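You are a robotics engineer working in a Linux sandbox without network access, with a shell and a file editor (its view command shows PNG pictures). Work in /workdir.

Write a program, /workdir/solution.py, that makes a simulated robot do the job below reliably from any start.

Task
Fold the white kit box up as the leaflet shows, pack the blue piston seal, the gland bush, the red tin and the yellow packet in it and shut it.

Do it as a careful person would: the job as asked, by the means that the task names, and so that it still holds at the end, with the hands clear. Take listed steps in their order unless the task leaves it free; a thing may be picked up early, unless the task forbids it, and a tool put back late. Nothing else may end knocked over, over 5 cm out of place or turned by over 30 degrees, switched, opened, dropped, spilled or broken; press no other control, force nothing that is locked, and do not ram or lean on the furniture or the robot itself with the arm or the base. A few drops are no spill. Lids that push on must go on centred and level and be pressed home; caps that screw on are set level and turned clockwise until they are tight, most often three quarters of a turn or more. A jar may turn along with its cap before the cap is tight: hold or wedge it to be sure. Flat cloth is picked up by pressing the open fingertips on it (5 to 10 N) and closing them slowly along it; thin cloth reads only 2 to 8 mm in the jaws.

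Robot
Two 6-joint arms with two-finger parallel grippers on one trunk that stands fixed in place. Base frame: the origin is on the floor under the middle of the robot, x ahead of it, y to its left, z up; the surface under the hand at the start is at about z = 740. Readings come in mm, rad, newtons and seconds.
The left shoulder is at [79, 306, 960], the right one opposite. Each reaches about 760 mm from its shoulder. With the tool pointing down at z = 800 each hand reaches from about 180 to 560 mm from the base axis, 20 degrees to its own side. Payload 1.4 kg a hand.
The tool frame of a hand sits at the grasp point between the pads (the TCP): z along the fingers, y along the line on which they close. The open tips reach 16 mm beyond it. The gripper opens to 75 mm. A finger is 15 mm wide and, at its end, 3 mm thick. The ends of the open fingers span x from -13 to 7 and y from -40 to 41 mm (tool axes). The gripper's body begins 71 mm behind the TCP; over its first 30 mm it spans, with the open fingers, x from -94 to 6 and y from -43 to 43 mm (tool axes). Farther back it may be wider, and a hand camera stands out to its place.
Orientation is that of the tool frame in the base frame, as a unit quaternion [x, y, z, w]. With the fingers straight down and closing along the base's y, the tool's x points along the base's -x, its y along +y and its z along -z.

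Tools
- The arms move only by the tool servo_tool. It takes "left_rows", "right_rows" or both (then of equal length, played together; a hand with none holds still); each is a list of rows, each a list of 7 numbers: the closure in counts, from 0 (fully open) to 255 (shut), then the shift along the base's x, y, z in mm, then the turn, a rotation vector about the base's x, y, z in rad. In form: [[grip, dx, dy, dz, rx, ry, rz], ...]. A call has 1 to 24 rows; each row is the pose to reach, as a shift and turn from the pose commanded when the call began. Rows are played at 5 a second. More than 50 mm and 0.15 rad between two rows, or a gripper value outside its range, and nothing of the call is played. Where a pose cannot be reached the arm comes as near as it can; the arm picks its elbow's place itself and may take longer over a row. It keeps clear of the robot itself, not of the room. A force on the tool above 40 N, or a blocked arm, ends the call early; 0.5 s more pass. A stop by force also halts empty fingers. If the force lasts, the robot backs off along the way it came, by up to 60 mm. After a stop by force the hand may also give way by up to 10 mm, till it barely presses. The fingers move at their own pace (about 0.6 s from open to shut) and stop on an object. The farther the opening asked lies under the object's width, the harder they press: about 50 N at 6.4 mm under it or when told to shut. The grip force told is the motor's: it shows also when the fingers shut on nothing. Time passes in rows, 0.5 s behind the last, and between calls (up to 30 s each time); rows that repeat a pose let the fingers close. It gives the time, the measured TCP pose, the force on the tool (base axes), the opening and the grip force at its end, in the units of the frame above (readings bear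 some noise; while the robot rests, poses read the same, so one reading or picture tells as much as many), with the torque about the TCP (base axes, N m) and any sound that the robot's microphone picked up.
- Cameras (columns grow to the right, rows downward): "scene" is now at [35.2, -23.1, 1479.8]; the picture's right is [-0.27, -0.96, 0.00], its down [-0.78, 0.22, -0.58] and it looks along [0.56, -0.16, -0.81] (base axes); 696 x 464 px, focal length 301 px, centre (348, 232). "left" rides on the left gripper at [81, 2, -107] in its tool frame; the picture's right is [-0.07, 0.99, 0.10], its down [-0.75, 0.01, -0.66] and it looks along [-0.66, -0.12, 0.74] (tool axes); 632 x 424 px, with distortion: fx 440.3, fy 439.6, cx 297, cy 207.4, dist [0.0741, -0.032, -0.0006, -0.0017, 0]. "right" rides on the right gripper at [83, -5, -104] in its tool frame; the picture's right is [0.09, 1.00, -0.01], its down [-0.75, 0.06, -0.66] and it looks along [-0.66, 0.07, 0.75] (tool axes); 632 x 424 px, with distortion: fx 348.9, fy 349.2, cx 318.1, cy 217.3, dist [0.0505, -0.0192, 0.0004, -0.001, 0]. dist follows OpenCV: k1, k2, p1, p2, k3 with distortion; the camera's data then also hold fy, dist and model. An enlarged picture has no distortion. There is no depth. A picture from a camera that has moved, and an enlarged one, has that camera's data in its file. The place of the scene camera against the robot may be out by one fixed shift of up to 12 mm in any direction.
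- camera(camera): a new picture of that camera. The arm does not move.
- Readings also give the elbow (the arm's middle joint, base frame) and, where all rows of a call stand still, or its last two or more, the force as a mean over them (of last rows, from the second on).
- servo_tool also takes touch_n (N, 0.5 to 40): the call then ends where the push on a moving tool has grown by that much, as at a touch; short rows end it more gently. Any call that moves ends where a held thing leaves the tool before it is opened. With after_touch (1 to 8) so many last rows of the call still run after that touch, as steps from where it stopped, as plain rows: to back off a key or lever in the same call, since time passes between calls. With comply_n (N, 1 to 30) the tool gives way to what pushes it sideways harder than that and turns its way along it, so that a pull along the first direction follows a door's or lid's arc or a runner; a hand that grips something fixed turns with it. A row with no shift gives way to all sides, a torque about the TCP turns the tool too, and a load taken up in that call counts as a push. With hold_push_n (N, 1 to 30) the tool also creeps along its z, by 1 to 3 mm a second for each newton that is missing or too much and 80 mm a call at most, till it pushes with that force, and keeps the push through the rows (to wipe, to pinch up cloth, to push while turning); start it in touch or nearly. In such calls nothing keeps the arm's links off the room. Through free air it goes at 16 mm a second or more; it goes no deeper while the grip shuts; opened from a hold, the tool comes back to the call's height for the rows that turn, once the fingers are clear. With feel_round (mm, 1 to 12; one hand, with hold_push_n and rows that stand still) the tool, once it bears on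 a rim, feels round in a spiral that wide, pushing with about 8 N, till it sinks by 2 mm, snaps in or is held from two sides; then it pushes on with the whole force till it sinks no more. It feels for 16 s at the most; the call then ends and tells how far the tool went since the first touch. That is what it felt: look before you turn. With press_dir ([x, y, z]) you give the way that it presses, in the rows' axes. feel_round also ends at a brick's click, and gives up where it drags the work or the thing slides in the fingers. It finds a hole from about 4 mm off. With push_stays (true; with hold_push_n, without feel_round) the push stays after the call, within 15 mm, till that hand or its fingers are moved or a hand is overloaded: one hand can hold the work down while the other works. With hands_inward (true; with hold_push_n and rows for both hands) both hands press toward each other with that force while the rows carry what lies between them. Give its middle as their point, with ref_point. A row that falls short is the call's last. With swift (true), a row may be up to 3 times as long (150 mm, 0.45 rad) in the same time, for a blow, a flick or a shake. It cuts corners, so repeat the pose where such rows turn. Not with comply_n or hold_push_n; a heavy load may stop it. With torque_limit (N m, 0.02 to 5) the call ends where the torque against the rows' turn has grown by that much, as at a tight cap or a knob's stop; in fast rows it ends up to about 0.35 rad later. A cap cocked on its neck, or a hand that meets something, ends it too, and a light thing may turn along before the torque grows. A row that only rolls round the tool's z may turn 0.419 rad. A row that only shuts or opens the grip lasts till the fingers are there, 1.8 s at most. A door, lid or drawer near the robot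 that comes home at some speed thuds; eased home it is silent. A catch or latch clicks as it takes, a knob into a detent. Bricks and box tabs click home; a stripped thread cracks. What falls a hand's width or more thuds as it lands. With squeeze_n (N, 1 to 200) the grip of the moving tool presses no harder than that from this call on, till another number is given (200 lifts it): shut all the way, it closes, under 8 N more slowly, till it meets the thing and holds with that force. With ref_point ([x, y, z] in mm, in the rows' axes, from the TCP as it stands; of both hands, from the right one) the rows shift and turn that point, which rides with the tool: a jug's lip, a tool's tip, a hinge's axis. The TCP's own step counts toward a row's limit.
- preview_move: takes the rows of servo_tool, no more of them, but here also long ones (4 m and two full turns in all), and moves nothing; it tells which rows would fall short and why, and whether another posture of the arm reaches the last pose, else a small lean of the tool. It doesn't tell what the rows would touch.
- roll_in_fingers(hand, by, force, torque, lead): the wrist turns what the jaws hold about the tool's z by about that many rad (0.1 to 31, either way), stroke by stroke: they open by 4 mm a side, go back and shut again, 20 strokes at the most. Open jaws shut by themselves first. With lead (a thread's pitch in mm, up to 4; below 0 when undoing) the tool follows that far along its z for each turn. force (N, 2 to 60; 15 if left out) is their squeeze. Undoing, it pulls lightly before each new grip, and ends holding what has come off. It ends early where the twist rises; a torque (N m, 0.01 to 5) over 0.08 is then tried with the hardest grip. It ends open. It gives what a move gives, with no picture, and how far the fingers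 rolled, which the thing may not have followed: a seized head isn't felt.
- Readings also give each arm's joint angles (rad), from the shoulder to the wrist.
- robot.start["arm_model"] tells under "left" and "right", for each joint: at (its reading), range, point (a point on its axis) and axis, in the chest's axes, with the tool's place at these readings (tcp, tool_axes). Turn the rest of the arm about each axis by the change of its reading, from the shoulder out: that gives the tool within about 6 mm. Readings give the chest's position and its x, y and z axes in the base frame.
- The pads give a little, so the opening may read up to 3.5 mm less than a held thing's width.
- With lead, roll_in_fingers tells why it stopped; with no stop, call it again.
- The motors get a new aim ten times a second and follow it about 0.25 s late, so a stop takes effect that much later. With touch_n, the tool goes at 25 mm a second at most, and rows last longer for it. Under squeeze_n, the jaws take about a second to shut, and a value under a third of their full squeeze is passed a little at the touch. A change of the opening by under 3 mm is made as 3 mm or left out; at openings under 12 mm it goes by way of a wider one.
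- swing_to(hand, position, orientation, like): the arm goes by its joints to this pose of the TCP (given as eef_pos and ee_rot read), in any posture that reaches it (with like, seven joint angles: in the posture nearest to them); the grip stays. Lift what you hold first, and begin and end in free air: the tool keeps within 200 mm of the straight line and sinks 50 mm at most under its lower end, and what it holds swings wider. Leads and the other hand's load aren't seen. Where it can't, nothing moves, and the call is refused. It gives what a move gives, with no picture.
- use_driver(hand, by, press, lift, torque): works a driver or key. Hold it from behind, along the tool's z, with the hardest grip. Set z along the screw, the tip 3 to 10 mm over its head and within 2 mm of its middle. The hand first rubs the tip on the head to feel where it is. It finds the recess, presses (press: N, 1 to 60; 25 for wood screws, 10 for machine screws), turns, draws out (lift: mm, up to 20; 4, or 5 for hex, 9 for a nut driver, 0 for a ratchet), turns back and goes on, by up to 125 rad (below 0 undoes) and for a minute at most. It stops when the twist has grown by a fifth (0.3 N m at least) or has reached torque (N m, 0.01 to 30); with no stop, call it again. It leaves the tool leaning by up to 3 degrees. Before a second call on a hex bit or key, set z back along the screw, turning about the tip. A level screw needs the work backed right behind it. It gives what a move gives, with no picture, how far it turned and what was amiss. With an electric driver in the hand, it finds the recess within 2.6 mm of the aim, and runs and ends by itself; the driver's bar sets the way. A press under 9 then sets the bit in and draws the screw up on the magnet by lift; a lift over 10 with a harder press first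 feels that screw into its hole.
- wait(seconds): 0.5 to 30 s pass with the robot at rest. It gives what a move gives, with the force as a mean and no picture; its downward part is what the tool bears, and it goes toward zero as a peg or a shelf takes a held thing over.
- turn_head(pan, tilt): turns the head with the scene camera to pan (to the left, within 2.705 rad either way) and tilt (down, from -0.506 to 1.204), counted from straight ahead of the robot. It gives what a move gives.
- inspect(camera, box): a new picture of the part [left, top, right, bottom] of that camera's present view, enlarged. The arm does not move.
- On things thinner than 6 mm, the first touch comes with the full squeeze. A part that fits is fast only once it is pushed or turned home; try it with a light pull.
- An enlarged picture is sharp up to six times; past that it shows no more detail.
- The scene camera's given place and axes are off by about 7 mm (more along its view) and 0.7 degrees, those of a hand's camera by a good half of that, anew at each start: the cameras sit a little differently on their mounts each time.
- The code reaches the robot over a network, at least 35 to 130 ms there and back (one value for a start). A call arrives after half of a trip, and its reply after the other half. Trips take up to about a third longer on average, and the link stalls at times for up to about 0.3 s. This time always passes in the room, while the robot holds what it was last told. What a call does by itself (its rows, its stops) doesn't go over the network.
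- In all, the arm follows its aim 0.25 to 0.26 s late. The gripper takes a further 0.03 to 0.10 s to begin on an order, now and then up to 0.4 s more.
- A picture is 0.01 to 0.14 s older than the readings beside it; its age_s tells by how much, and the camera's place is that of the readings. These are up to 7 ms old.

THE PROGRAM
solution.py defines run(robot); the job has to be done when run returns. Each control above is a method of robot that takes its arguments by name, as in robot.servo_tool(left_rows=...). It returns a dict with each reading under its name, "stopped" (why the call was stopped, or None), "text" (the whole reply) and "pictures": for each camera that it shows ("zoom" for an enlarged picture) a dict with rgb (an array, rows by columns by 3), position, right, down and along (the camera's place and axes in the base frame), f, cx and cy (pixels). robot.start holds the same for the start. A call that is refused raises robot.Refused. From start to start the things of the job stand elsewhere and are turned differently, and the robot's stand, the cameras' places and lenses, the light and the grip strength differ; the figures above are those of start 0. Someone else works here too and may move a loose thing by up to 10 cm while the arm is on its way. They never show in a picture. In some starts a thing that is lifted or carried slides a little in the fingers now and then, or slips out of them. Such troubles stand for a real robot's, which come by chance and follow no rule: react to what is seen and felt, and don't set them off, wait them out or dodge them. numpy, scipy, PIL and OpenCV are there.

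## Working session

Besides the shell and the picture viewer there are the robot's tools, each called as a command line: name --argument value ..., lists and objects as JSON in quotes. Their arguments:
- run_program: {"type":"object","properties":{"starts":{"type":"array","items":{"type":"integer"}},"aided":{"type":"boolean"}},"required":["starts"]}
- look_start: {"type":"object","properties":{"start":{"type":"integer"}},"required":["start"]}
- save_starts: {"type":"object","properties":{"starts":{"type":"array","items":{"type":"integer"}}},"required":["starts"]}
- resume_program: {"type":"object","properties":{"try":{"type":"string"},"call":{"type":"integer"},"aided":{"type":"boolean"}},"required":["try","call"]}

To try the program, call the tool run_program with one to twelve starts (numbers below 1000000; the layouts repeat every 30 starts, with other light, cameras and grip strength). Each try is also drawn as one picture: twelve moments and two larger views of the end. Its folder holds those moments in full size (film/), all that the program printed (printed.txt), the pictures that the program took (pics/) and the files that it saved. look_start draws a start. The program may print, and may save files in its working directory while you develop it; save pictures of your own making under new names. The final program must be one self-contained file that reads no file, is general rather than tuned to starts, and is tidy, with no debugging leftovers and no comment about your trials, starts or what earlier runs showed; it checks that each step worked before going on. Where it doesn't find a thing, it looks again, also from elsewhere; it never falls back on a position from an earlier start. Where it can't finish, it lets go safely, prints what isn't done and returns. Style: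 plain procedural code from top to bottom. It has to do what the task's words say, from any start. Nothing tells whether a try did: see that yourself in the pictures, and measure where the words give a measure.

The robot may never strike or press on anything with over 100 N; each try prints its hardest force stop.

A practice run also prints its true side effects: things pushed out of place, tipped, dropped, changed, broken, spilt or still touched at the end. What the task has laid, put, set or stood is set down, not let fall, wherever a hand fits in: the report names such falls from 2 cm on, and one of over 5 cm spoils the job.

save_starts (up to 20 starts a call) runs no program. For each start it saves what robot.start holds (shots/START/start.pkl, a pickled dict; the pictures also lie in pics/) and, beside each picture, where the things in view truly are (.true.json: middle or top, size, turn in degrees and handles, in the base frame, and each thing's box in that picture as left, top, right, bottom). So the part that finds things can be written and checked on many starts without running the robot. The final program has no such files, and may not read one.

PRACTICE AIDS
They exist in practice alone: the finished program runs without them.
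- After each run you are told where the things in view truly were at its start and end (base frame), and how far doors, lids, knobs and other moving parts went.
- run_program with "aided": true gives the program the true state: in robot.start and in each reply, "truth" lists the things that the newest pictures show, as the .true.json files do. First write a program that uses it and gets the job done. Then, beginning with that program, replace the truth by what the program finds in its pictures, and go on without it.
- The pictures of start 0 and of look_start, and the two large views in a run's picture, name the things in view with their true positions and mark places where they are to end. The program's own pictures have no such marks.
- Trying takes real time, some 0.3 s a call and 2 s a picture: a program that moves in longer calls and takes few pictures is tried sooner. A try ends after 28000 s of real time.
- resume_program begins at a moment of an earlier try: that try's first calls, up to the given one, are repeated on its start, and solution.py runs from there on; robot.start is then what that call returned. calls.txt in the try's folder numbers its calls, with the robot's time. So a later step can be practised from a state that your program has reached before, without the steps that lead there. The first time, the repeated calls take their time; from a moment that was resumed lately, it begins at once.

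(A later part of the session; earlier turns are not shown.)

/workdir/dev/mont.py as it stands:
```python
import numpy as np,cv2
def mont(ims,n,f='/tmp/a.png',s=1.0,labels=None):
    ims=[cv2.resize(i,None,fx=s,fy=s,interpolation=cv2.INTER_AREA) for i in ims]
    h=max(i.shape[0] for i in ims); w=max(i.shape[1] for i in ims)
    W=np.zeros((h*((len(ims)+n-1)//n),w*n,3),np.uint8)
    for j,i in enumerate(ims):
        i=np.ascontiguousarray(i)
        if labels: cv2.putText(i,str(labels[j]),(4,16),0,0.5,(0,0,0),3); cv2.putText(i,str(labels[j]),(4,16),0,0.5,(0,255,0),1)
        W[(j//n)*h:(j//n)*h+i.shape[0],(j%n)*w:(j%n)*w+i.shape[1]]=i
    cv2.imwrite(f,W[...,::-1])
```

run_program --starts '[196,198,199,200,201,202,203,204,205,206]'

```text
start 196: the program ran to its end; ended at 756 s after 836 calls; force stops 0; side effects: none; picture: runs/129_start196/film.png
truly, at the start (base frame, mm): white kit box middle [361.0, 7.0, 735.0], turned -92.0 degrees; blue piston seal middle [283.0, 229.0, 742.0], turned 62.0 degrees; white kit box inside top [363.0, 7.0, 737.0], turned -92.0 degrees; red tin middle [344.0, -291.0, 743.0], turned -123.0 degrees; yellow packet middle [295.0, -184.0, 743.0], turned -99.0 degrees; white kit box right side middle [357.0, -102.0, 735.0], turned to 0.0 degrees (shut 90.0, open 0.0); white kit box right front ear middle [257.0, -98.0, 735.0], turned to -0.0 degrees (shut 90.0, open 0.0); white kit box right back ear middle [453.0, -106.0, 735.0], turned to 0.0 degrees (shut 90.0, open 0.0); white kit box left front ear middle [266.0, 120.0, 735.0], turned to -0.0 degrees (shut 90.0, open 0.0); white kit box front wall middle [264.0, 11.0, 735.0], turned to -0.0 degrees (shut 90.0, open 0.0); white kit box wall top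 middle [238.0, 12.0, 735.0], turned to -0.0 degrees (shut 90.0, open 0.0); white kit box inner wall middle [213.0, 13.0, 735.0], turned to 0.0 degrees (shut 90.0, open 0.0); white kit box left side middle [365.0, 116.0, 735.0], turned to 0.0 degrees (shut 90.0, open 0.0); white kit box right lid wing middle [548.0, -100.0, 735.0], turned to 0.0 degrees (shut 90.0, open 0.0); white kit box back wall middle [458.0, 3.0, 735.0], turned to -0.0 degrees (shut 90.0, open 0.0); white kit box lid middle [549.0, -1.0, 735.0], turned to 0.0 degrees (shut 90.0, open 0.0)
truly, at the end (base frame, mm): white kit box middle [344.0, -8.0, 735.0], turned -89.0 degrees; white kit box inside top [346.0, -8.0, 737.0], turned -89.0 degrees
truly, parts that move: white kit box right side turns from 90 (shut) to 0 (open) degrees: 0 at the start, 0 to 160.8 on the way, 90 at the end; white kit box right front ear turns from 90 (shut) to 0 (open) degrees: -0 at the start, -78.2 to 172 on the way, 89.6 at the end; white kit box right back ear turns from 90 (shut) to 0 (open) degrees: 0 at the start, -78.1 to 172 on the way, 89.4 at the end; white kit box left front ear turns from 90 (shut) to 0 (open) degrees: -0 at the start, -78.4 to 172 on the way, 89.6 at the end; white kit box front wall turns from 90 (shut) to 0 (open) degrees: -0 at the start, -0 to 90.6 on the way, 89.3 at the end; white kit box wall top turns from 90 (shut) to 0 (open) degrees: -0 at the start, -0 to 97.8 on the way, 89 at the end; white kit box inner wall turns from 90 (shut) to 0 (open) degrees: 0 at the start, -3.6 to 108.9 on the way, 90.1 at the end; white kit box left side turns from 90 (shut) to 0 (open) degrees: 0 at the start, 0 to 160.9 on the way, 91.6 at the end
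The box is folded, packed and shut.

start 198: the program ran to its end; ended at 815 s after 858 calls; force stops 0; side effects: none; picture: runs/129_start198/film.png
truly, at the start (base frame, mm): white kit box middle [430.0, -151.0, 745.0], turned -111.0 degrees; blue piston seal middle [495.0, 230.0, 751.0], turned 166.0 degrees; white kit box inside top [432.0, -151.0, 746.0], turned -111.0 degrees; gland bush middle [384.0, -326.0, 752.0], turned -167.0 degrees; red tin middle [427.0, -393.0, 752.0], turned -58.0 degrees; yellow packet middle [304.0, 177.0, 752.0], turned 83.0 degrees; white kit box right front ear middle [298.0, -216.0, 745.0], turned to -0.0 degrees (shut 90.0, open 0.0); white kit box right side middle [391.0, -252.0, 745.0], turned to 0.0 degrees (shut 90.0, open 0.0); white kit box left front ear middle [377.0, -13.0, 745.0], turned to -0.0 degrees (shut 90.0, open 0.0); white kit box inner wall middle [292.0, -97.0, 745.0], turned to 0.0 degrees (shut 90.0, open 0.0); white kit box front wall middle [340.0, -115.0, 745.0], turned to -0.0 degrees (shut 90.0, open 0.0); white kit box wall top middle [316.0, -106.0, 745.0], turned to -0.0 degrees (shut 90.0, open 0.0); white kit box right back ear middle [480.0, -287.0, 745.0], turned to 0.0 degrees (shut 90.0, open 0.0); white kit box left side middle [470.0, -49.0, 745.0], turned to 0.0 degrees (shut 90.0, open 0.0); white kit box back wall middle [521.0, -186.0, 745.0], turned to -0.0 degrees (shut 90.0, open 0.0); white kit box right lid wing middle [573.0, -312.0, 745.0], turned to 0.0 degrees (shut 90.0, open 0.0)
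truly, at the end (base frame, mm): white kit box middle [326.0, -71.0, 745.0], turned -87.0 degrees; white kit box inside top [327.0, -71.0, 746.0], turned -87.0 degrees; white kit box right side middle [330.0, -157.0, 767.0], turned to 90.0 degrees (shut 90.0, open 0.0); white kit box right lid wing middle [334.0, -151.0, 769.0], turned to 95.0 degrees (shut 90.0, open 0.0)
truly, parts that move: white kit box right front ear turns from 90 (shut) to 0 (open) degrees: -0 at the start, -78.9 to 172 on the way, 89.6 at the end; white kit box right side turns from 90 (shut) to 0 (open) degrees: 0 at the start, 0 to 161.5 on the way, 90 at the end; white kit box left front ear turns from 90 (shut) to 0 (open) degrees: -0 at the start, -78.7 to 172 on the way, 89.6 at the end; white kit box inner wall turns from 90 (shut) to 0 (open) degrees: 0 at the start, -7.8 to 109.4 on the way, 94.7 at the end; white kit box front wall turns from 90 (shut) to 0 (open) degrees: -0 at the start, -0 to 90.6 on the way, 89.4 at the end; white kit box wall top turns from 90 (shut) to 0 (open) degrees: -0 at the start, -0.3 to 97.6 on the way, 84.4 at the end; white kit box right back ear turns from 90 (shut) to 0 (open) degrees: 0 at the start, -78.9 to 172 on the way, 89.4 at the end; white kit box left side turns from 90 (shut) to 0 (open) degrees: 0 at the start, 0 to 161 on the way, 91.4 at the end
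carry_in: the red tin is not in the jaws
The box is folded, packed and shut.

start 199: the program ran to its end; ended at 609 s after 650 calls; force stops 0; side effects: none; picture: runs/129_start199/film.png
truly, at the start (base frame, mm): white kit box middle [507.0, -129.0, 746.0], turned -120.0 degrees; blue piston seal middle [487.0, 108.0, 752.0], turned -118.0 degrees; white kit box inside top [508.0, -130.0, 747.0], turned -120.0 degrees; gland bush middle [387.0, 191.0, 753.0], turned 19.0 degrees; red tin middle [445.0, -426.0, 753.0], turned 14.0 degrees; yellow packet middle [306.0, -287.0, 753.0], turned 54.0 degrees; white kit box inner wall middle [379.0, -54.0, 746.0], turned to 0.0 degrees (shut 90.0, open 0.0); white kit box wall top middle [401.0, -67.0, 746.0], turned to -0.0 degrees (shut 90.0, open 0.0); white kit box right front ear middle [366.0, -173.0, 746.0], turned to -0.0 degrees (shut 90.0, open 0.0); white kit box front wall middle [423.0, -80.0, 746.0], turned to -0.0 degrees (shut 90.0, open 0.0); white kit box left front ear middle [476.0, 15.0, 746.0], turned to -0.0 degrees (shut 90.0, open 0.0); white kit box right side middle [452.0, -223.0, 746.0], turned to 0.0 degrees (shut 90.0, open 0.0); white kit box right back ear middle [535.0, -272.0, 746.0], turned to 0.0 degrees (shut 90.0, open 0.0); white kit box left side middle [562.0, -35.0, 746.0], turned to 0.0 degrees (shut 90.0, open 0.0); white kit box back wall middle [590.0, -178.0, 746.0], turned to -0.0 degrees (shut 90.0, open 0.0); white kit box right lid wing middle [622.0, -311.0, 746.0], turned to 0.0 degrees (shut 90.0, open 0.0)
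truly, at the end (base frame, mm): white kit box middle [407.0, -133.0, 746.0], turned -102.0 degrees; blue piston seal middle [361.0, 288.0, 752.0], turned -97.0 degrees; white kit box inside top [408.0, -134.0, 747.0], turned -102.0 degrees; gland bush middle [387.0, 191.0, 753.0], turned 19.0 degrees; red tin middle [445.0, -426.0, 753.0], turned 14.0 degrees; yellow packet middle [327.0, -341.0, 753.0], turned -9.0 degrees; white kit box right side middle [389.0, -218.0, 768.0], turned to 88.7 degrees (shut 90.0, open 0.0); white kit box right front ear middle [325.0, -176.0, 769.0], turned to 90.0 degrees (shut 90.0, open 0.0)
truly, parts that move: white kit box inner wall turns from 90 (shut) to 0 (open) degrees: 0 at the start, -1.2 to 14.5 on the way, -1.1 at the end; white kit box wall top turns from 90 (shut) to 0 (open) degrees: -0 at the start, -0 to 61 on the way, 20.3 at the end; white kit box right front ear turns from 90 (shut) to 0 (open) degrees: -0 at the start, -78.9 to 172 on the way, 90 at the end; white kit box front wall turns from 90 (shut) to 0 (open) degrees: -0 at the start, -0 to 12.4 on the way, 0 at the end; white kit box left front ear turns from 90 (shut) to 0 (open) degrees: -0 at the start, -78.9 to 172 on the way, 91.2 at the end; white kit box right side turns from 90 (shut) to 0 (open) degrees: 0 at the start, 0 to 161.3 on the way, 88.7 at the end; white kit box right back ear turns from 90 (shut) to 0 (open) degrees: 0 at the start, -78.9 to 172 on the way, 89.5 at the end; white kit box left side turns from 90 (shut) to 0 (open) degrees: 0 at the start, 0 to 161.2 on the way, 91.2 at the end
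advance_blank: the blue piston seal is not in the jaws
Gave up because the front wall does not stay up. Not done: fold the box, pack the blue piston seal, pack the gland bush, pack the red tin, pack the yellow packet, shut the box.

start 200: the program ran to its end; ended at 902 s after 997 calls; force stops 0; side effects: none; picture: runs/129_start200/film.png
truly, at the start (base frame, mm): white kit box middle [472.0, -26.0, 749.0], turned -118.0 degrees; blue piston seal middle [434.0, 179.0, 757.0], turned -121.0 degrees; white kit box inside top [474.0, -27.0, 751.0], turned -118.0 degrees; gland bush middle [535.0, -256.0, 756.0], turned 63.0 degrees; red tin middle [524.0, 199.0, 757.0], turned 107.0 degrees; yellow packet middle [427.0, -255.0, 756.0], turned -110.0 degrees; white kit box inner wall middle [342.0, 45.0, 749.0], turned to 0.0 degrees (shut 90.0, open 0.0); white kit box wall top middle [364.0, 32.0, 749.0], turned to -0.0 degrees (shut 90.0, open 0.0); white kit box left front ear middle [437.0, 117.0, 749.0], turned to -0.0 degrees (shut 90.0, open 0.0); white kit box front wall middle [387.0, 20.0, 749.0], turned to -0.0 degrees (shut 90.0, open 0.0); white kit box right front ear middle [333.0, -75.0, 749.0], turned to -0.0 degrees (shut 90.0, open 0.0); white kit box right side middle [420.0, -122.0, 749.0], turned to 0.0 degrees (shut 90.0, open 0.0); white kit box left side middle [524.0, 70.0, 749.0], turned to 0.0 degrees (shut 90.0, open 0.0); white kit box right back ear middle [505.0, -168.0, 749.0], turned to 0.0 degrees (shut 90.0, open 0.0); white kit box back wall middle [557.0, -72.0, 749.0], turned to -0.0 degrees (shut 90.0, open 0.0); white kit box left back ear middle [609.0, 24.0, 749.0], turned to 0.0 degrees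 (shut 90.0, open 0.0)
truly, at the end (base frame, mm): white kit box middle [347.0, -56.0, 749.0], turned -88.0 degrees; white kit box inside top [348.0, -56.0, 751.0], turned -88.0 degrees; white kit box right side middle [349.0, -141.0, 772.0], turned to 91.6 degrees (shut 90.0, open 0.0)
truly, parts that move: white kit box inner wall turns from 90 (shut) to 0 (open) degrees: 0 at the start, -6.9 to 109.3 on the way, 86.6 at the end; white kit box wall top turns from 90 (shut) to 0 (open) degrees: -0 at the start, -0 to 98.5 on the way, 92.5 at the end; white kit box left front ear turns from 90 (shut) to 0 (open) degrees: -0 at the start, -78.1 to 172 on the way, 89.6 at the end; white kit box front wall turns from 90 (shut) to 0 (open) degrees: -0 at the start, -0.1 to 90.5 on the way, 89.4 at the end; white kit box right front ear turns from 90 (shut) to 0 (open) degrees: -0 at the start, -78.1 to 172 on the way, 89.6 at the end; white kit box right side turns from 90 (shut) to 0 (open) degrees: 0 at the start, 0 to 160.8 on the way, 91.6 at the end; white kit box left side turns from 90 (shut) to 0 (open) degrees: 0 at the start, 0 to 160.9 on the way, 90 at the end; white kit box right back ear turns from 90 (shut) to 0 (open) degrees: 0 at the start, -78.1 to 172 on the way, 89.5 at the end
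advance_blank: the yellow packet is not in the jaws
The box is folded, packed and shut.

start 201: the program ran to its end; ended at 794 s after 888 calls; force stops 0; side effects: none; picture: runs/129_start201/film.png
truly, at the start (base frame, mm): white kit box middle [364.0, 62.0, 736.0], turned -83.0 degrees; blue piston seal middle [416.0, -168.0, 744.0], turned 103.0 degrees; white kit box inside top [365.0, 62.0, 738.0], turned -83.0 degrees; gland bush middle [471.0, 407.0, 744.0], turned 131.0 degrees; red tin middle [321.0, -132.0, 744.0], turned 78.0 degrees; yellow packet middle [315.0, 441.0, 745.0], turned -47.0 degrees; white kit box right front ear middle [278.0, -58.0, 736.0], turned to -0.0 degrees (shut 90.0, open 0.0); white kit box front wall middle [268.0, 50.0, 736.0], turned to -0.0 degrees (shut 90.0, open 0.0); white kit box wall top middle [242.0, 47.0, 736.0], turned to -0.0 degrees (shut 90.0, open 0.0); white kit box inner wall middle [217.0, 44.0, 736.0], turned to 0.0 degrees (shut 90.0, open 0.0); white kit box right side middle [377.0, -47.0, 736.0], turned to 0.0 degrees (shut 90.0, open 0.0); white kit box left side middle [351.0, 170.0, 736.0], turned to 0.0 degrees (shut 90.0, open 0.0); white kit box left front ear middle [252.0, 158.0, 736.0], turned to -0.0 degrees (shut 90.0, open 0.0); white kit box right back ear middle [472.0, -35.0, 736.0], turned to 0.0 degrees (shut 90.0, open 0.0); white kit box back wall middle [460.0, 73.0, 736.0], turned to -0.0 degrees (shut 90.0, open 0.0); white kit box left back ear middle [446.0, 181.0, 736.0], turned to 0.0 degrees (shut 90.0, open 0.0)
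truly, at the end (base frame, mm): white kit box middle [339.0, -44.0, 736.0], turned -88.0 degrees; white kit box inside top [341.0, -44.0, 738.0], turned -88.0 degrees
truly, parts that move: white kit box right front ear turns from 90 (shut) to 0 (open) degrees: -0 at the start, -78.7 to 172 on the way, 89.6 at the end; white kit box front wall turns from 90 (shut) to 0 (open) degrees: -0 at the start, -0 to 90.6 on the way, 89.4 at the end; white kit box wall top turns from 90 (shut) to 0 (open) degrees: -0 at the start, -0 to 98.6 on the way, 91.9 at the end; white kit box inner wall turns from 90 (shut) to 0 (open) degrees: 0 at the start, -7.5 to 109.9 on the way, 87.2 at the end; white kit box right side turns from 90 (shut) to 0 (open) degrees: 0 at the start, 0 to 161 on the way, 90.1 at the end; white kit box left side turns from 90 (shut) to 0 (open) degrees: 0 at the start, 0 to 160.6 on the way, 91 at the end; white kit box left front ear turns from 90 (shut) to 0 (open) degrees: -0 at the start, -77.6 to 172 on the way, 89.6 at the end; white kit box right back ear turns from 90 (shut) to 0 (open) degrees: 0 at the start, -78.7 to 172 on the way, 89.4 at the end
The box is folded, packed and shut.

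start 202: the program ran to its end; ended at 756 s after 826 calls; force stops 0; side effects: none; picture: runs/129_start202/film.png
truly, at the start (base frame, mm): white kit box middle [340.0, -20.0, 736.0], turned -100.0 degrees; blue piston seal middle [418.0, -414.0, 742.0], turned -35.0 degrees; white kit box inside top [342.0, -20.0, 737.0], turned -100.0 degrees; gland bush middle [289.0, 243.0, 744.0], turned 32.0 degrees; red tin middle [433.0, -277.0, 743.0], turned -138.0 degrees; yellow packet middle [449.0, 254.0, 744.0], turned 166.0 degrees; white kit box left side middle [359.0, 88.0, 736.0], turned to 0.0 degrees (shut 90.0, open 0.0); white kit box left front ear middle [261.0, 105.0, 736.0], turned to -0.0 degrees (shut 90.0, open 0.0); white kit box front wall middle [245.0, -3.0, 736.0], turned to -0.0 degrees (shut 90.0, open 0.0); white kit box left back ear middle [454.0, 71.0, 736.0], turned to 0.0 degrees (shut 90.0, open 0.0); white kit box wall top middle [219.0, 2.0, 736.0], turned to -0.0 degrees (shut 90.0, open 0.0); white kit box right side middle [321.0, -127.0, 736.0], turned to 0.0 degrees (shut 90.0, open 0.0); white kit box inner wall middle [194.0, 6.0, 736.0], turned to -0.0 degrees (shut 90.0, open 0.0); white kit box back wall middle [435.0, -36.0, 736.0], turned to -0.0 degrees (shut 90.0, open 0.0); white kit box right front ear middle [223.0, -110.0, 736.0], turned to -0.0 degrees (shut 90.0, open 0.0); white kit box right back ear middle [416.0, -144.0, 736.0], turned to 0.0 degrees (shut 90.0, open 0.0)
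truly, at the end (base frame, mm): white kit box middle [343.0, 7.0, 736.0], turned -88.0 degrees; white kit box inside top [345.0, 7.0, 737.0], turned -88.0 degrees
truly, parts that move: white kit box left side turns from 90 (shut) to 0 (open) degrees: 0 at the start, 0 to 160.6 on the way, 91.3 at the end; white kit box left front ear turns from 90 (shut) to 0 (open) degrees: -0 at the start, -77.3 to 172 on the way, 89.6 at the end; white kit box front wall turns from 90 (shut) to 0 (open) degrees: -0 at the start, -0.1 to 90.6 on the way, 89.4 at the end; white kit box left back ear turns from 90 (shut) to 0 (open) degrees: 0 at the start, -77.3 to 172 on the way, 89.4 at the end; white kit box wall top turns from 90 (shut) to 0 (open) degrees: -0 at the start, -0.5 to 97.9 on the way, 89 at the end; white kit box right side turns from 90 (shut) to 0 (open) degrees: 0 at the start, 0 to 161.1 on the way, 89.9 at the end; white kit box inner wall turns from 90 (shut) to 0 (open) degrees: -0 at the start, -1.4 to 109.3 on the way, 90.1 at the end; white kit box back wall turns from 90 (shut) to 0 (open) degrees: -0 at the start, -1.1 to 90.5 on the way, 89.7 at the end
The box is folded, packed and shut.

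start 203: the program ran to its end; ended at 876 s after 933 calls; force stops 0; side effects: none; picture: runs/129_start203/film.png
truly, at the start (base frame, mm): white kit box middle [424.0, 54.0, 739.0], turned -146.0 degrees; blue piston seal middle [240.0, 243.0, 746.0], turned 177.0 degrees; white kit box inside top [425.0, 53.0, 740.0], turned -146.0 degrees; gland bush middle [301.0, -307.0, 746.0], turned 90.0 degrees; red tin middle [413.0, 280.0, 746.0], turned 40.0 degrees; yellow packet middle [341.0, -161.0, 747.0], turned -153.0 degrees; white kit box right back ear middle [387.0, -86.0, 739.0], turned to 0.0 degrees (shut 90.0, open 0.0); white kit box right side middle [333.0, -7.0, 739.0], turned to 0.0 degrees (shut 90.0, open 0.0); white kit box inner wall middle [341.0, 177.0, 739.0], turned to 0.0 degrees (shut 90.0, open 0.0); white kit box wall top middle [356.0, 156.0, 739.0], turned to -0.0 degrees (shut 90.0, open 0.0); white kit box front wall middle [370.0, 135.0, 739.0], turned to -0.0 degrees (shut 90.0, open 0.0); white kit box right lid wing middle [448.0, -160.0, 739.0], turned to 0.0 degrees (shut 90.0, open 0.0); white kit box left front ear middle [459.0, 197.0, 739.0], turned to -0.0 degrees (shut 90.0, open 0.0); white kit box right front ear middle [278.0, 76.0, 739.0], turned to -0.0 degrees (shut 90.0, open 0.0); white kit box back wall middle [478.0, -26.0, 739.0], turned to -0.0 degrees (shut 90.0, open 0.0); white kit box lid middle [529.0, -102.0, 739.0], turned to 0.0 degrees (shut 90.0, open 0.0)
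truly, at the end (base frame, mm): white kit box middle [342.0, -1.0, 739.0], turned -89.0 degrees; white kit box inside top [344.0, -1.0, 740.0], turned -89.0 degrees
truly, parts that move: white kit box right back ear turns from 90 (shut) to 0 (open) degrees: 0 at the start, -78.9 to 172 on the way, 89.4 at the end; white kit box right side turns from 90 (shut) to 0 (open) degrees: 0 at the start, 0 to 161.2 on the way, 90.1 at the end; white kit box inner wall turns from 90 (shut) to 0 (open) degrees: 0 at the start, -2.6 to 110 on the way, 94.6 at the end; white kit box wall top turns from 90 (shut) to 0 (open) degrees: -0 at the start, -0 to 97.7 on the way, 85.7 at the end; white kit box front wall turns from 90 (shut) to 0 (open) degrees: -0 at the start, -0.1 to 90.6 on the way, 89.4 at the end; white kit box right lid wing turns from 90 (shut) to 0 (open) degrees: 0 at the start, 0 to 172 on the way, 93.9 at the end; white kit box left front ear turns from 90 (shut) to 0 (open) degrees: -0 at the start, -78.6 to 172 on the way, 89.6 at the end; white kit box right front ear turns from 90 (shut) to 0 (open) degrees: -0 at the start, -78.9 to 172 on the way, 89.6 at the end
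The box is folded, packed and shut.

start 204: the program ran to its end; ended at 904 s after 973 calls; force stops 0; side effects: none; picture: runs/129_start204/film.png
truly, at the start (base frame, mm): white kit box middle [436.0, 140.0, 737.0], turned -72.0 degrees; blue piston seal middle [426.0, 407.0, 745.0], turned -107.0 degrees; white kit box inside top [438.0, 141.0, 739.0], turned -72.0 degrees; gland bush middle [540.0, -82.0, 745.0], turned 10.0 degrees; red tin middle [683.0, -3.0, 745.0], turned 155.0 degrees; yellow packet middle [521.0, 332.0, 745.0], turned 76.0 degrees; white kit box left front ear middle [309.0, 214.0, 737.0], turned to -0.0 degrees (shut 90.0, open 0.0); white kit box left side middle [403.0, 244.0, 737.0], turned to 0.0 degrees (shut 90.0, open 0.0); white kit box left back ear middle [495.0, 273.0, 737.0], turned to 0.0 degrees (shut 90.0, open 0.0); white kit box front wall middle [344.0, 111.0, 737.0], turned to -0.0 degrees (shut 90.0, open 0.0); white kit box wall top middle [320.0, 103.0, 737.0], turned to -0.0 degrees (shut 90.0, open 0.0); white kit box inner wall middle [295.0, 95.0, 737.0], turned to 0.0 degrees (shut 90.0, open 0.0); white kit box back wall middle [529.0, 169.0, 737.0], turned to -0.0 degrees (shut 90.0, open 0.0); white kit box left lid wing middle [589.0, 292.0, 737.0], turned to 0.0 degrees (shut 90.0, open 0.0); white kit box right front ear middle [375.0, 6.0, 737.0], turned to -0.0 degrees (shut 90.0, open 0.0); white kit box right side middle [469.0, 36.0, 737.0], turned to 0.0 degrees (shut 90.0, open 0.0)
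truly, at the end (base frame, mm): white kit box middle [336.0, 17.0, 737.0], turned -87.0 degrees; white kit box inside top [337.0, 18.0, 739.0], turned -87.0 degrees
truly, parts that move: white kit box left front ear turns from 90 (shut) to 0 (open) degrees: -0 at the start, -77.8 to 172 on the way, 89.6 at the end; white kit box left side turns from 90 (shut) to 0 (open) degrees: 0 at the start, 0 to 160.7 on the way, 91.6 at the end; white kit box left back ear turns from 90 (shut) to 0 (open) degrees: 0 at the start, -77.7 to 172 on the way, 89.5 at the end; white kit box front wall turns from 90 (shut) to 0 (open) degrees: -0 at the start, -0 to 90.6 on the way, 89.4 at the end; white kit box wall top turns from 90 (shut) to 0 (open) degrees: -0 at the start, -0 to 98.5 on the way, 82.7 at the end; white kit box inner wall turns from 90 (shut) to 0 (open) degrees: 0 at the start, -6 to 109.5 on the way, 96.3 at the end; white kit box back wall turns from 90 (shut) to 0 (open) degrees: -0 at the start, -0.9 to 90.5 on the way, 88.9 at the end; white kit box left lid wing turns from 90 (shut) to 0 (open) degrees: 0 at the start, -0.1 to 172 on the way, 96.8 at the end
The box is folded, packed and shut.

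start 205: the program ran to its end; ended at 802 s after 859 calls; force stops 0; side effects: none; picture: runs/129_start205/film.png
truly, at the start (base frame, mm): white kit box middle [433.0, -24.0, 734.0], turned -99.0 degrees; blue piston seal middle [372.0, 281.0, 741.0], turned -113.0 degrees; white kit box inside top [434.0, -25.0, 735.0], turned -99.0 degrees; gland bush middle [211.0, -367.0, 741.0], turned -80.0 degrees; red tin middle [239.0, 223.0, 741.0], turned 117.0 degrees; yellow packet middle [290.0, -177.0, 741.0], turned -10.0 degrees; white kit box right front ear middle [318.0, -117.0, 734.0], turned to -0.0 degrees (shut 90.0, open 0.0); white kit box left front ear middle [351.0, 98.0, 734.0], turned to -0.0 degrees (shut 90.0, open 0.0); white kit box right side middle [416.0, -132.0, 734.0], turned to 0.0 degrees (shut 90.0, open 0.0); white kit box left side middle [449.0, 83.0, 734.0], turned to 0.0 degrees (shut 90.0, open 0.0); white kit box right back ear middle [511.0, -147.0, 734.0], turned to 0.0 degrees (shut 90.0, open 0.0); white kit box front wall middle [337.0, -10.0, 734.0], turned to -0.0 degrees (shut 90.0, open 0.0); white kit box wall top middle [311.0, -6.0, 734.0], turned to -0.0 degrees (shut 90.0, open 0.0); white kit box inner wall middle [286.0, -2.0, 734.0], turned to 0.0 degrees (shut 90.0, open 0.0); white kit box left back ear middle [544.0, 69.0, 734.0], turned to 0.0 degrees (shut 90.0, open 0.0); white kit box back wall middle [528.0, -39.0, 734.0], turned to -0.0 degrees (shut 90.0, open 0.0)
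truly, at the end (base frame, mm): white kit box middle [336.0, -28.0, 734.0], turned -88.0 degrees; white kit box inside top [337.0, -28.0, 735.0], turned -88.0 degrees
truly, parts that move: white kit box right front ear turns from 90 (shut) to 0 (open) degrees: -0 at the start, -78.9 to 172 on the way, 89.6 at the end; white kit box left front ear turns from 90 (shut) to 0 (open) degrees: -0 at the start, -78.9 to 172 on the way, 89.6 at the end; white kit box right side turns from 90 (shut) to 0 (open) degrees: 0 at the start, 0 to 161.2 on the way, 90.2 at the end; white kit box left side turns from 90 (shut) to 0 (open) degrees: 0 at the start, 0 to 161.3 on the way, 90.9 at the end; white kit box right back ear turns from 90 (shut) to 0 (open) degrees: 0 at the start, -78.9 to 172 on the way, 89.4 at the end; white kit box front wall turns from 90 (shut) to 0 (open) degrees: -0 at the start, -0 to 90.5 on the way, 89.4 at the end; white kit box wall top turns from 90 (shut) to 0 (open) degrees: -0 at the start, -0 to 98.1 on the way, 85.9 at the end; white kit box inner wall turns from 90 (shut) to 0 (open) degrees: 0 at the start, -7.2 to 109.9 on the way, 94.4 at the end
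The box is folded, packed and shut.

start 206: the program ran to its end; ended at 887 s after 956 calls; force stops 0; side effects: none; picture: runs/129_start206/film.png
truly, at the start (base frame, mm): white kit box middle [349.0, -24.0, 734.0], turned -77.0 degrees; blue piston seal middle [304.0, 270.0, 741.0], turned 47.0 degrees; white kit box inside top [351.0, -23.0, 736.0], turned -77.0 degrees; gland bush middle [452.0, -175.0, 741.0], turned -73.0 degrees; red tin middle [375.0, 156.0, 742.0], turned -94.0 degrees; yellow packet middle [368.0, -263.0, 743.0], turned -96.0 degrees; white kit box left back ear middle [418.0, 104.0, 734.0], turned to 0.0 degrees (shut 90.0, open 0.0); white kit box left side middle [325.0, 83.0, 734.0], turned to 0.0 degrees (shut 90.0, open 0.0); white kit box right front ear middle [277.0, -152.0, 734.0], turned to -0.0 degrees (shut 90.0, open 0.0); white kit box right side middle [374.0, -130.0, 734.0], turned to 0.0 degrees (shut 90.0, open 0.0); white kit box front wall middle [255.0, -45.0, 734.0], turned to -0.0 degrees (shut 90.0, open 0.0); white kit box left front ear middle [228.0, 60.0, 734.0], turned to -0.0 degrees (shut 90.0, open 0.0); white kit box left lid wing middle [513.0, 116.0, 734.0], turned to 0.0 degrees (shut 90.0, open 0.0); white kit box wall top middle [230.0, -51.0, 734.0], turned to -0.0 degrees (shut 90.0, open 0.0); white kit box inner wall middle [205.0, -57.0, 734.0], turned to -0.0 degrees (shut 90.0, open 0.0); white kit box back wall middle [443.0, -2.0, 734.0], turned to -0.0 degrees (shut 90.0, open 0.0)
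truly, at the end (base frame, mm): white kit box middle [346.0, -27.0, 734.0], turned -91.0 degrees; white kit box inside top [348.0, -27.0, 736.0], turned -91.0 degrees; leaflet middle [627.0, 392.0, 866.0], turned -79.0 degrees
truly, parts that move: white kit box left back ear turns from 90 (shut) to 0 (open) degrees: 0 at the start, -78.9 to 172 on the way, 89.4 at the end; white kit box left side turns from 90 (shut) to 0 (open) degrees: 0 at the start, -0.1 to 161.4 on the way, 90.9 at the end; white kit box right front ear turns from 90 (shut) to 0 (open) degrees: -0 at the start, -78.2 to 172 on the way, 89.6 at the end; white kit box right side turns from 90 (shut) to 0 (open) degrees: 0 at the start, 0 to 160.8 on the way, 91.5 at the end; white kit box front wall turns from 90 (shut) to 0 (open) degrees: -0 at the start, -0 to 90.6 on the way, 89.4 at the end; white kit box left front ear turns from 90 (shut) to 0 (open) degrees: -0 at the start, -78.9 to 172 on the way, 89.6 at the end; white kit box left lid wing turns from 90 (shut) to 0 (open) degrees: 0 at the start, 0 to 172 on the way, 94 at the end; white kit box wall top turns from 90 (shut) to 0 (open) degrees: -0 at the start, -0 to 98.2 on the way, 92.6 at the end
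advance_blank: the red tin is not in the jaws
The box is folded, packed and shut.
```

```bash
cd /workdir; cat dev/fin2.py; timeout 100 python3 dev/fin2.py 129; sed -n 1367,1535p solution.py; sed -n 1884,1957p solution.py
```

```text
import sys,glob,os,cv2,numpy as np
ds=sum([sorted(glob.glob('/workdir/runs/%s_start*'%a)) for a in sys.argv[1:]],[])
def grid(ims,c):
    while len(ims)%c: ims.append(np.zeros_like(ims[0]))
    return np.vstack([np.hstack(ims[i:i+c]) for i in range(0,len(ims),c)])
key=lambda f:int(os.path.basename(f).split('_')[0])
for tag,k in (('in',-3),('shut',-1)):
    ims=[]
    for d in ds:
        fs=sorted(glob.glob(d+'/pics/*zoom.png'),key=key)
        im=cv2.resize(cv2.imread(fs[k]),(360,240),interpolation=cv2.INTER_AREA)
        cv2.putText(im,d[-3:],(4,20),0,.7,(0,255,0),2); ims.append(im)
    cv2.imwrite(f'/tmp/{tag}.png',grid(ims,5 if len(ds)>12 else 4))

FRONT = ("front", "top", "inner")  # the panels of the double front wall


def hold(s, x, y, force, out=31, ahead=12, turn=25, brace=(0, 0)):
    """Pin the card to the table with shut fingertips."""
    R = tool([-s * sn(out), sn(ahead), -cs(out)], [s * sn(turn), -cs(turn), 0])
    go(s, *rise(s), *[(at(x, y, z), R, 0) for z in (75, 20, 10, 4)], (at(x, y, 4), R, 0, along(*brace, -force)), ramp=5)


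def park(*hands):
    move({s: rise(s) + [(at(s * 190, -20, 100), tool(-Z, [s * .6, -1, 0]), 75)] for s in hands}, ramp=5)


def pin(s, x, y, force, **lean):
    """Hold the floor down, and see that the box has not been moved meanwhile."""
    for _ in range(3):
        if S.arm[s]["push"].any() and norm(aim(s)[0] - at(x, y, 4)) < 8:
            return
        if -s * (aim(-s)[0] - at(0, 0, 0)) @ along(1, 0, 0) < 100:
            park(-s)
        hold(s, x, y, force, **lean)
        look()


def lift_edge(s, crease, out, length, camera, fold, inward, lean=0):
    """Break a crease: press an open finger against the panel's cut edge and wipe that upward, step by step.

    Gives the angle reached, or None if the edge slipped off. Even then it stays a little raised, and holds better
    the next time.
    """
    def arc(a):
        return cs(a) * out + sn(a) * Z

    out = along(*out)
    R = axes(-arc(81) - sn(lean) * along(*camera), along(*camera))
    edge = at(*crease) - 22 * arc(-9) + length * arc(fold) - min(8, length * sn(fold)) * Z
    down = 3 * (length * sn(fold) < 8) * Z
    go(s, *rise(s), *[(edge + 11 * out + z * Z, R, 44) for z in (75, 20, 12, 6)], (edge + 7 * out, R),
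       (edge + 7 * out, R, 44, -down))
    go(s, (edge, R, 44, -down - inward * arc(fold)))
    origin, upward = np.r_[tip_now(s)[:2], edge[2] + 2] - length * arc(fold), 180 / length
    for _ in range(20):
        go(s, (origin + length * arc(fold), R, 44, upward * arc(fold + 90) - inward * arc(fold)), ramp=8)
        way = tip_now(s) - origin
        before, fold = fold, deg(np.arctan2(way[2], way @ out))
        upward += 1.5 * (length * sn(fold - before) < 3)
        if norm(way) < length - 12:
            return None
        if fold > 38:
            return fold


def crank(s, crease, y, radius, fold, R, force):
    """Push a raised panel round its crease as far as it goes and press it flat, so that it springs back upright."""
    def arc(a, f, way):
        push = f * along(-s * sn(way), 0, cs(way))
        return at(s * (crease + radius * cs(a) + 5 * sn(a)), y, 1 + radius * sn(a) - 5 * cs(a)) + .3 * push, R, 0, push

    needed = 2
    for _ in range(16):
        go(s, arc(fold + 18, needed, fold + 12), speed=6, ramp=4)
        push = push_now(s)
        x, _, z = (tip_now(s) - .3 * push - at(s * crease, y, 1)) @ spin(S.x[2])
        fold = deg(np.arctan2(z, s * x) + 5 / np.hypot(x, z)) % 360
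        needed = np.clip(push @ along(-s * sn(fold), 0, cs(fold)), 0, 16)
        if fold > 150:
            break
    go(s, arc(fold + 10, needed + 3, fold + 15), *[arc(170, force, 180)] * 2, speed=3)
    go(s, arc(fold, 0, 0), (arc(fold, 0, 0)[0] + along(s * 30, 0, 50), R), speed=15, ramp=8)


def lift_side(s, inward):
    pin(-s, -s * 15, 0, 26, out=38, ahead=8, turn=10, brace=(s * 4, 0))
    lift_edge(s, (s * 86.5, 0, 0), (s, 0, 0), 44.5, (0, -1, 0), angle(("side", s)), inward)
    tip, R = tip_now(s), aim(s)[1]
    go(s, (tip + along(s * 5, 0, 0), R), (at(s * 130, 0, 50), R), ramp=6)


def fold_side(s):
    pin(-s, -s * 15, 0, 26, out=38, ahead=8, turn=10, brace=(s * 4, 0))
    R = tool([-s * sn(28), 0, -cs(28)])
    go(s, *[(at(s * x, 0, z), R, 0) for x, z in [(145, 30), (145, 12), (140, 4), (125, 4), (119, 11)]])
    crank(s, 86.5, 0, 34, 30, R, 25)
    park(s)


def fold_ear(s, end):
    """Sweep an ear in round its upright crease; end is -1 at the front and +1 at the back."""
    path, radius = [], 43 + end
    for a in np.linspace(-68, 172, 16):
        lean = np.interp(a, [40, 130], [.36, 0])
        R = tool([-s * lean, sn(20), -cs(20)]) if end > 0 else \
            tool([-s * lean, 0, -1], [s * sn(np.interp(a, [-45, 40], [50, 35])), cs(35), 0])
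        path.append((at(s * (90 - radius * sn(a)), end * (71 + radius * cs(a)), 14), R, 0,
                     (a > 0) * 1.5 * along(-s * cs(a), -end * sn(a), 0)))
    go(s, *rise(s), (path[0][0] + 60 * Z, path[0][1], 0))
    go(s, *path, speed=20)
    go(s, (path[-2][0], R), (path[-3][0] + 60 * Z, R), speed=20)


def fold_ears(s):
    """Fold in the ears of a side that still stand out, and push the side upright again."""
    pin(-s, -s * 33, -15, 16, turn=0)
    for end, name in [(-1, "front ear"), (1, "back ear")]:
        if angle((name, s)) < 74:
            fold_ear(s, end)
    R = tool([-s * sn(25), 0, -cs(25)])
    go(s, *rise(s), *[(at(s * x, 0, z), R, 0, along(-s * f, 0, 0)) for x, z, f in [
        (135, 75, 0), (135, 22, 0), (110, 25, 0), (90, 28, 2), (90, 28, 2), (110, 35, 0), (135, 75, 0)]], speed=25)


def pin_for_front(s):
    pin(-s, -s * 4, 28, 25, ahead=3, brace=(0, -2))


def leave_edge():
    """Slide the box away from the table's edge, which a fingertip would meet instead of the card's."""
    pose = S.x[:3]
    slide(np.linspace(pose, [*placed(pose, (0, 40 - front_room(pose))), pose[2]], 7), None)


def lift_front(s, inward):
    """Lift the front panels by their edge and swing them upright, so that they spring back half way."""
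    pin(-s, -s * 10, 20, 25, out=37, ahead=-2, turn=27, brace=(0, -3))
    fold = lift_edge(s, (s * 14, -74, 0), (0, -1, 0), 93.5, (s, 0, 0), angle("front"), inward, lean=9)
    if fold:
        go(s, *[(at(s * 14, -52 - 92 * cs(a), 92 * sn(a) - 2), tool([-s * sn(a / 4), sn(9), -1], [s, 0, 0]), 44,
                 2 * along(0, sn(a), cs(a)) + 4 * along(0, cs(a), -sn(a))) for a in np.linspace(fold, 92, 6)], speed=12)
    tip, R = tip_now(s) if fold else aim(s)[0], aim(s)[1]
    go(s, (tip + along(0, -5, 5), R), (tip + along(0, -20, 25), R), speed=15, ramp=6)


def crease_top(s):
    """Straddle the raised front panels and press the lowest one down, so that the other finger bends the upper ones."""
    def pose(front, off, opening, lean, force=0):
        R = tool([-s * .3, sn(lean), -cs(lean)], [s, 0, 0])
        tip = at(s * 45, -77 - 34 * cs(front), 34 * sn(front) + off) + s * R[:, 1] * opening / 2
        return tip, R, opening, -force * Z

    pin_for_front(s)
    front = angle("front")
    width = 60 * cs(front + 15)
    go(s, *rise(s, 95), pose(front, 70, 65, 15), pose(front, 25, 65, 15), pose(front, 6, 60, 15), speed=20)
    settle(s)
    go(s, pose(front, 4, 60, 15), *[pose(front, 4, width, 15)] * 2)
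    go(s, *[pose(front * (1 - u), 3, width - 3 * u, 15 * (1 - u), 8 + 14 * u) for u in (.2, .4, .6, .8, 1, 1, 1)],
       speed=6)
    go(s, pose(10, 5, width, 5), *[pose(10, 8, 60, 10)] * 2, pose(10, 70, 60, 10), ramp=8)


def raise_front(s):
    """Scoop up the inner wall, grip it and carry it up, which sets the front wall's crease."""
    def pose(front, lean):
        return (at(s * 25, -74 - 45 * cs(front) - 18 * sn(lean), 45 * sn(front) + 18 * cs(lean)),
                tool([-s * .4, sn(lean), -cs(lean)], [s, 0, 0]))

    pin_for_front(s)
    tip, R = pose(0, 20)
    go(s, (at(s * 25, -152, 70), R, 60), (at(s * 25, -152, 17), R), (at(s * 25, -140, 17), R, 45),
       (tip, R, 20), (tip, R, 8), speed=20)
    go(s, *[(tip, R, 0)] * 2)
    go(s, *[(*pose(front, lean), 0, 5 * along(0, sn(front), cs(front)))
            for front, lean in [(20, 20), (40, 17), (60, 10), (88, 0), (88, 0)]], speed=6)
    tip = pose(60, 0)[0]
    go(s, pose(88, 0), (tip, pose(0, 10)[1], 30), (tip + 50 * Z, R), speed=15)


def at_front(s, yz, opening, lean):
def look_at_front(s, *changed):
    """Look at the front panels from the side; with no folds given, they may stand in any way, even in the jaws."""
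    if not changed:
        attempt(go, s, *[(*aim(s), min(75, gap(s) + 20))] * 3)
    insist(leave_front, s, (s * 135, -115), tool(-Z, [s, -.2, 0]), 75, 40)
    if not changed:
        folds = likely_front([take(0, np.array([at(*p) for p in product((-120, 120), (-180, 90), (0, 80))])), take(s)])
        changed = [(name, fold - d, fold + d) for name, fold, d in zip(FRONT, folds, (8, 14, 14))]
    look(*changed, hands=[s])


def put_side_up(s):
    side = "side", s
    for inward in (10, 12, 8, 14) * 3:
        if angle(side) < 11:
            attempt(lift_side, s, inward)
            look((side, -2, 60), hands=[s])
        else:
            attempt(fold_side, s)
            look((side, 10, 130), (("front ear", s), -70, 30), (("back ear", s), -70, 30), hands=[s])
        if angle(side) > 74:
            return
    raise Stuck(f"the {HAND[s]} side does not stay up")


def turn_ears_in(s):
    ears = ("front ear", s), ("back ear", s)
    for _ in range(4):
        attempt(fold_ears, s)
        look((("side", s), 55, 115), *[(ear, 0, 150) for ear in ears], hands=[s])
        if min(map(angle, ears)) > 74:
            return
    raise Stuck(f"the {HAND[s]} ears do not stay in")


def put_front_up(s):
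    """Break the front wall's lower and upper crease, in the order in which they give, and raise it."""
    for tries, inward in enumerate((11, 12, 13, 12, 14, 15) * 3):
        if max(map(angle, FRONT)) < 5 and front_room(S.x[:3]) < min(12 + 8 * tries, 32):
            attempt(leave_edge)
            look_at_front(s, ("front", -2, 55))
        if angle("top") + angle("inner") > 14:
            attempt(raise_front, s)
            look_at_front(s, ("front", 0, 80), ("top", 0, 55))
        else:
            attempt(crease_top, s) if angle("front") > 33 else attempt(lift_front, s, inward)
            look_at_front(s, ("front", -2, 55), ("top", -2, 55))
        if angle("top") + angle("inner") > 14 and angle("front") > 28:
            return
    raise Stuck("the front wall does not stay up")


def lock_front(s):
    """Roll the front wall up and latch it: both tabs have to click, and the wall has to stand by itself."""
    before = S.clicks
    for tries in range(6):
        if angle("front") < 28 and sum(map(angle, FRONT)) < 70:
            put_front_up(s)
        if attempt(roll_front, s, tries) and (aim(s)[0] - tip_now(s)) @ along(0, 1, 0) < 8:
            attempt(latch_front, s)
        if S.clicks < before + 2:
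            look_at_front(s)
        if S.clicks >= before + 2 or tries > 1 and angle("front") > 80 and sum(map(angle, FRONT)) > 255:
            S.x[[FOLD[name] for name in FRONT]] = 89.5, 83, 97
            S.x[[FOLD[name, k] for name in ("side", "front ear") for k in HAND]] = 89.5
            insist(leave_front, s, (s * 110, -70), aim(s)[1], None, 20)
            look(("front", 20, 95), hands=HAND)
            if angle("front") > 80:
                return
            before = S.clicks
            look_at_front(s)
    raise Stuck("the front wall's tabs do not click home")
```

View /workdir/runs/129_start199/film.png

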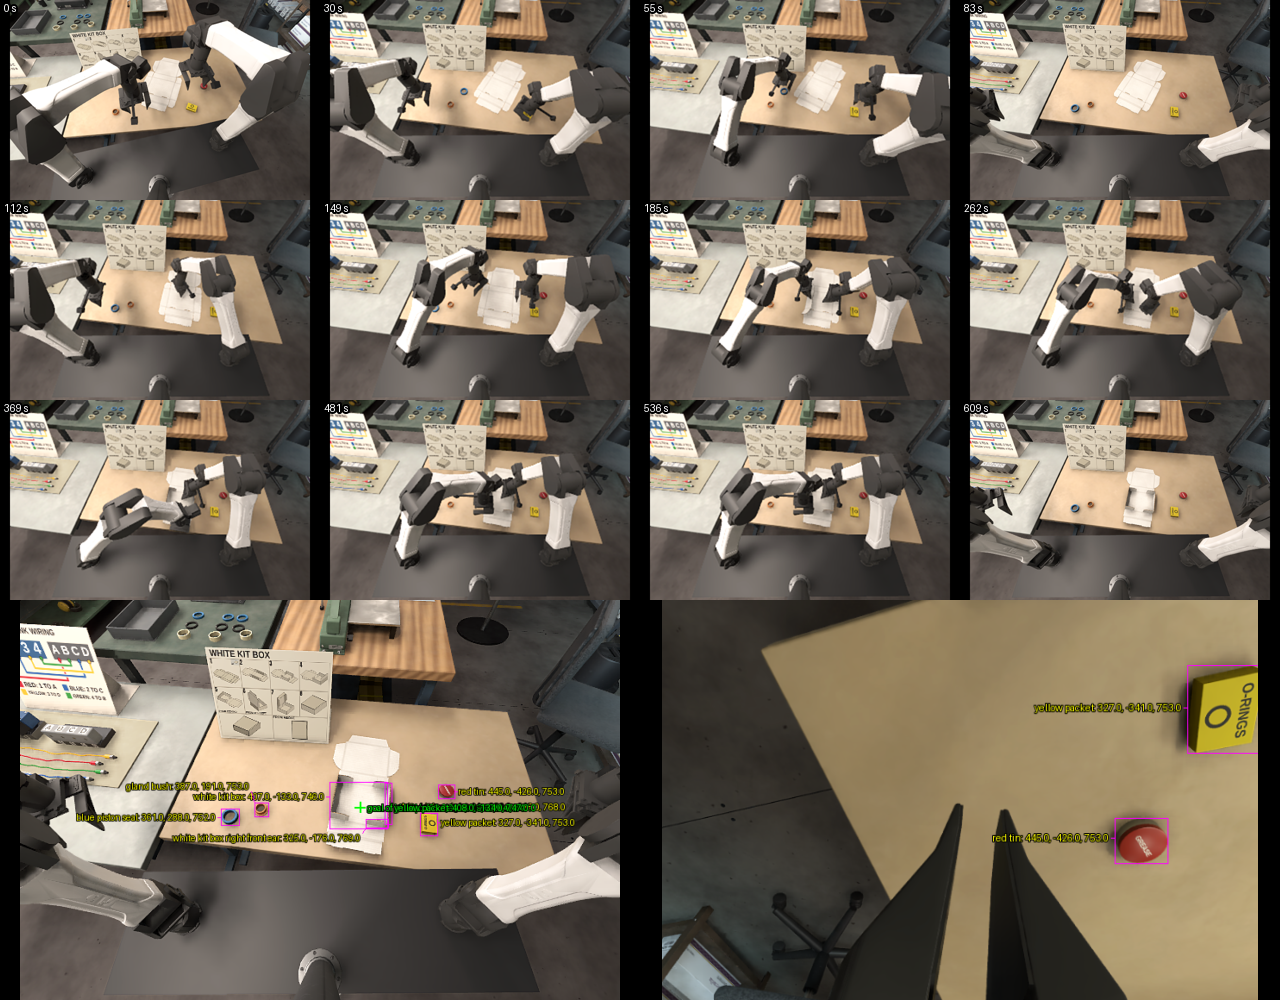

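```bash
cd /workdir && ls runs/129_start199/pics/*.png | xargs -n1 basename | sort -n | tr '\n' ' '; echo; cat dev/pm.py; cat dev/res.py
```

```text
000_left.png 000_right.png 000_scene.png 004_scene.png 005_zoom.png 006_scene.png 011_left.png 012_right.png 016_left.png 017_right.png 020_left.png 021_right.png 032_right.png 073_left.png 117_scene.png 118_zoom.png 119_scene.png 135_scene.png 136_zoom.png 151_scene.png 152_zoom.png 160_left.png 161_right.png 164_left.png 165_right.png 169_left.png 170_right.png 173_left.png 174_right.png 177_left.png 178_right.png 182_left.png 183_right.png 198_zoom.png 220_zoom.png 221_left.png 258_zoom.png 259_left.png 265_zoom.png 283_zoom.png 284_right.png 304_zoom.png 305_right.png 338_zoom.png 339_right.png 342_zoom.png 363_zoom.png 364_right.png 369_zoom.png 390_zoom.png 391_left.png 394_zoom.png 422_zoom.png 423_left.png 426_zoom.png 440_zoom.png 441_left.png 444_zoom.png 458_zoom.png 459_left.png 462_zoom.png 476_zoom.png 477_left.png 490_zoom.png 491_left.png 505_zoom.png 506_left.png 520_zoom.png 521_left.png 534_zoom.png 535_left.png 549_zoom.png 550_left.png 563_zoom.png 564_left.png 578_zoom.png 579_left.png 593_zoom.png 594_left.png 607_zoom.png 608_left.png 622_zoom.png 623_left.png 636_zoom.png 637_left.png 650_zoom.png 651_left.png 665_zoom.png 666_left.png 679_zoom.png 680_left.png 
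"""pm.py run_start cols scale name... : montage of a run's pictures (f:NN for film)"""
import sys,glob,cv2
sys.path.insert(0,'/workdir/dev')
from mont import mont
d='/workdir/runs/'+sys.argv[1]
fs=[glob.glob(d+'/film/'+n[2:]+'*')[0] if n[:2]=='f:' else glob.glob(d+'/pics/'+n+'*.png')[0] for n in sys.argv[4:]]
mont([cv2.resize(cv2.imread(f)[...,::-1],(632,424),interpolation=cv2.INTER_AREA) for f in fs],int(sys.argv[2]),s=float(sys.argv[3]),labels=sys.argv[4:])
"""res.py run_start call 'code' : write a resume wrapper"""
import sys
open('/workdir/solution.py','w').write(f"""import sys; sys.path.insert(0,'/workdir/dev')
import sol,dv
from dv import *
def run(robot): main(robot,go,('{sys.argv[1]}',{sys.argv[2]}))
def go():
    table_hooks(); fold_hooks(); lift_hooks(); exec({sys.argv[3]!r},vars(sol))
""")
```

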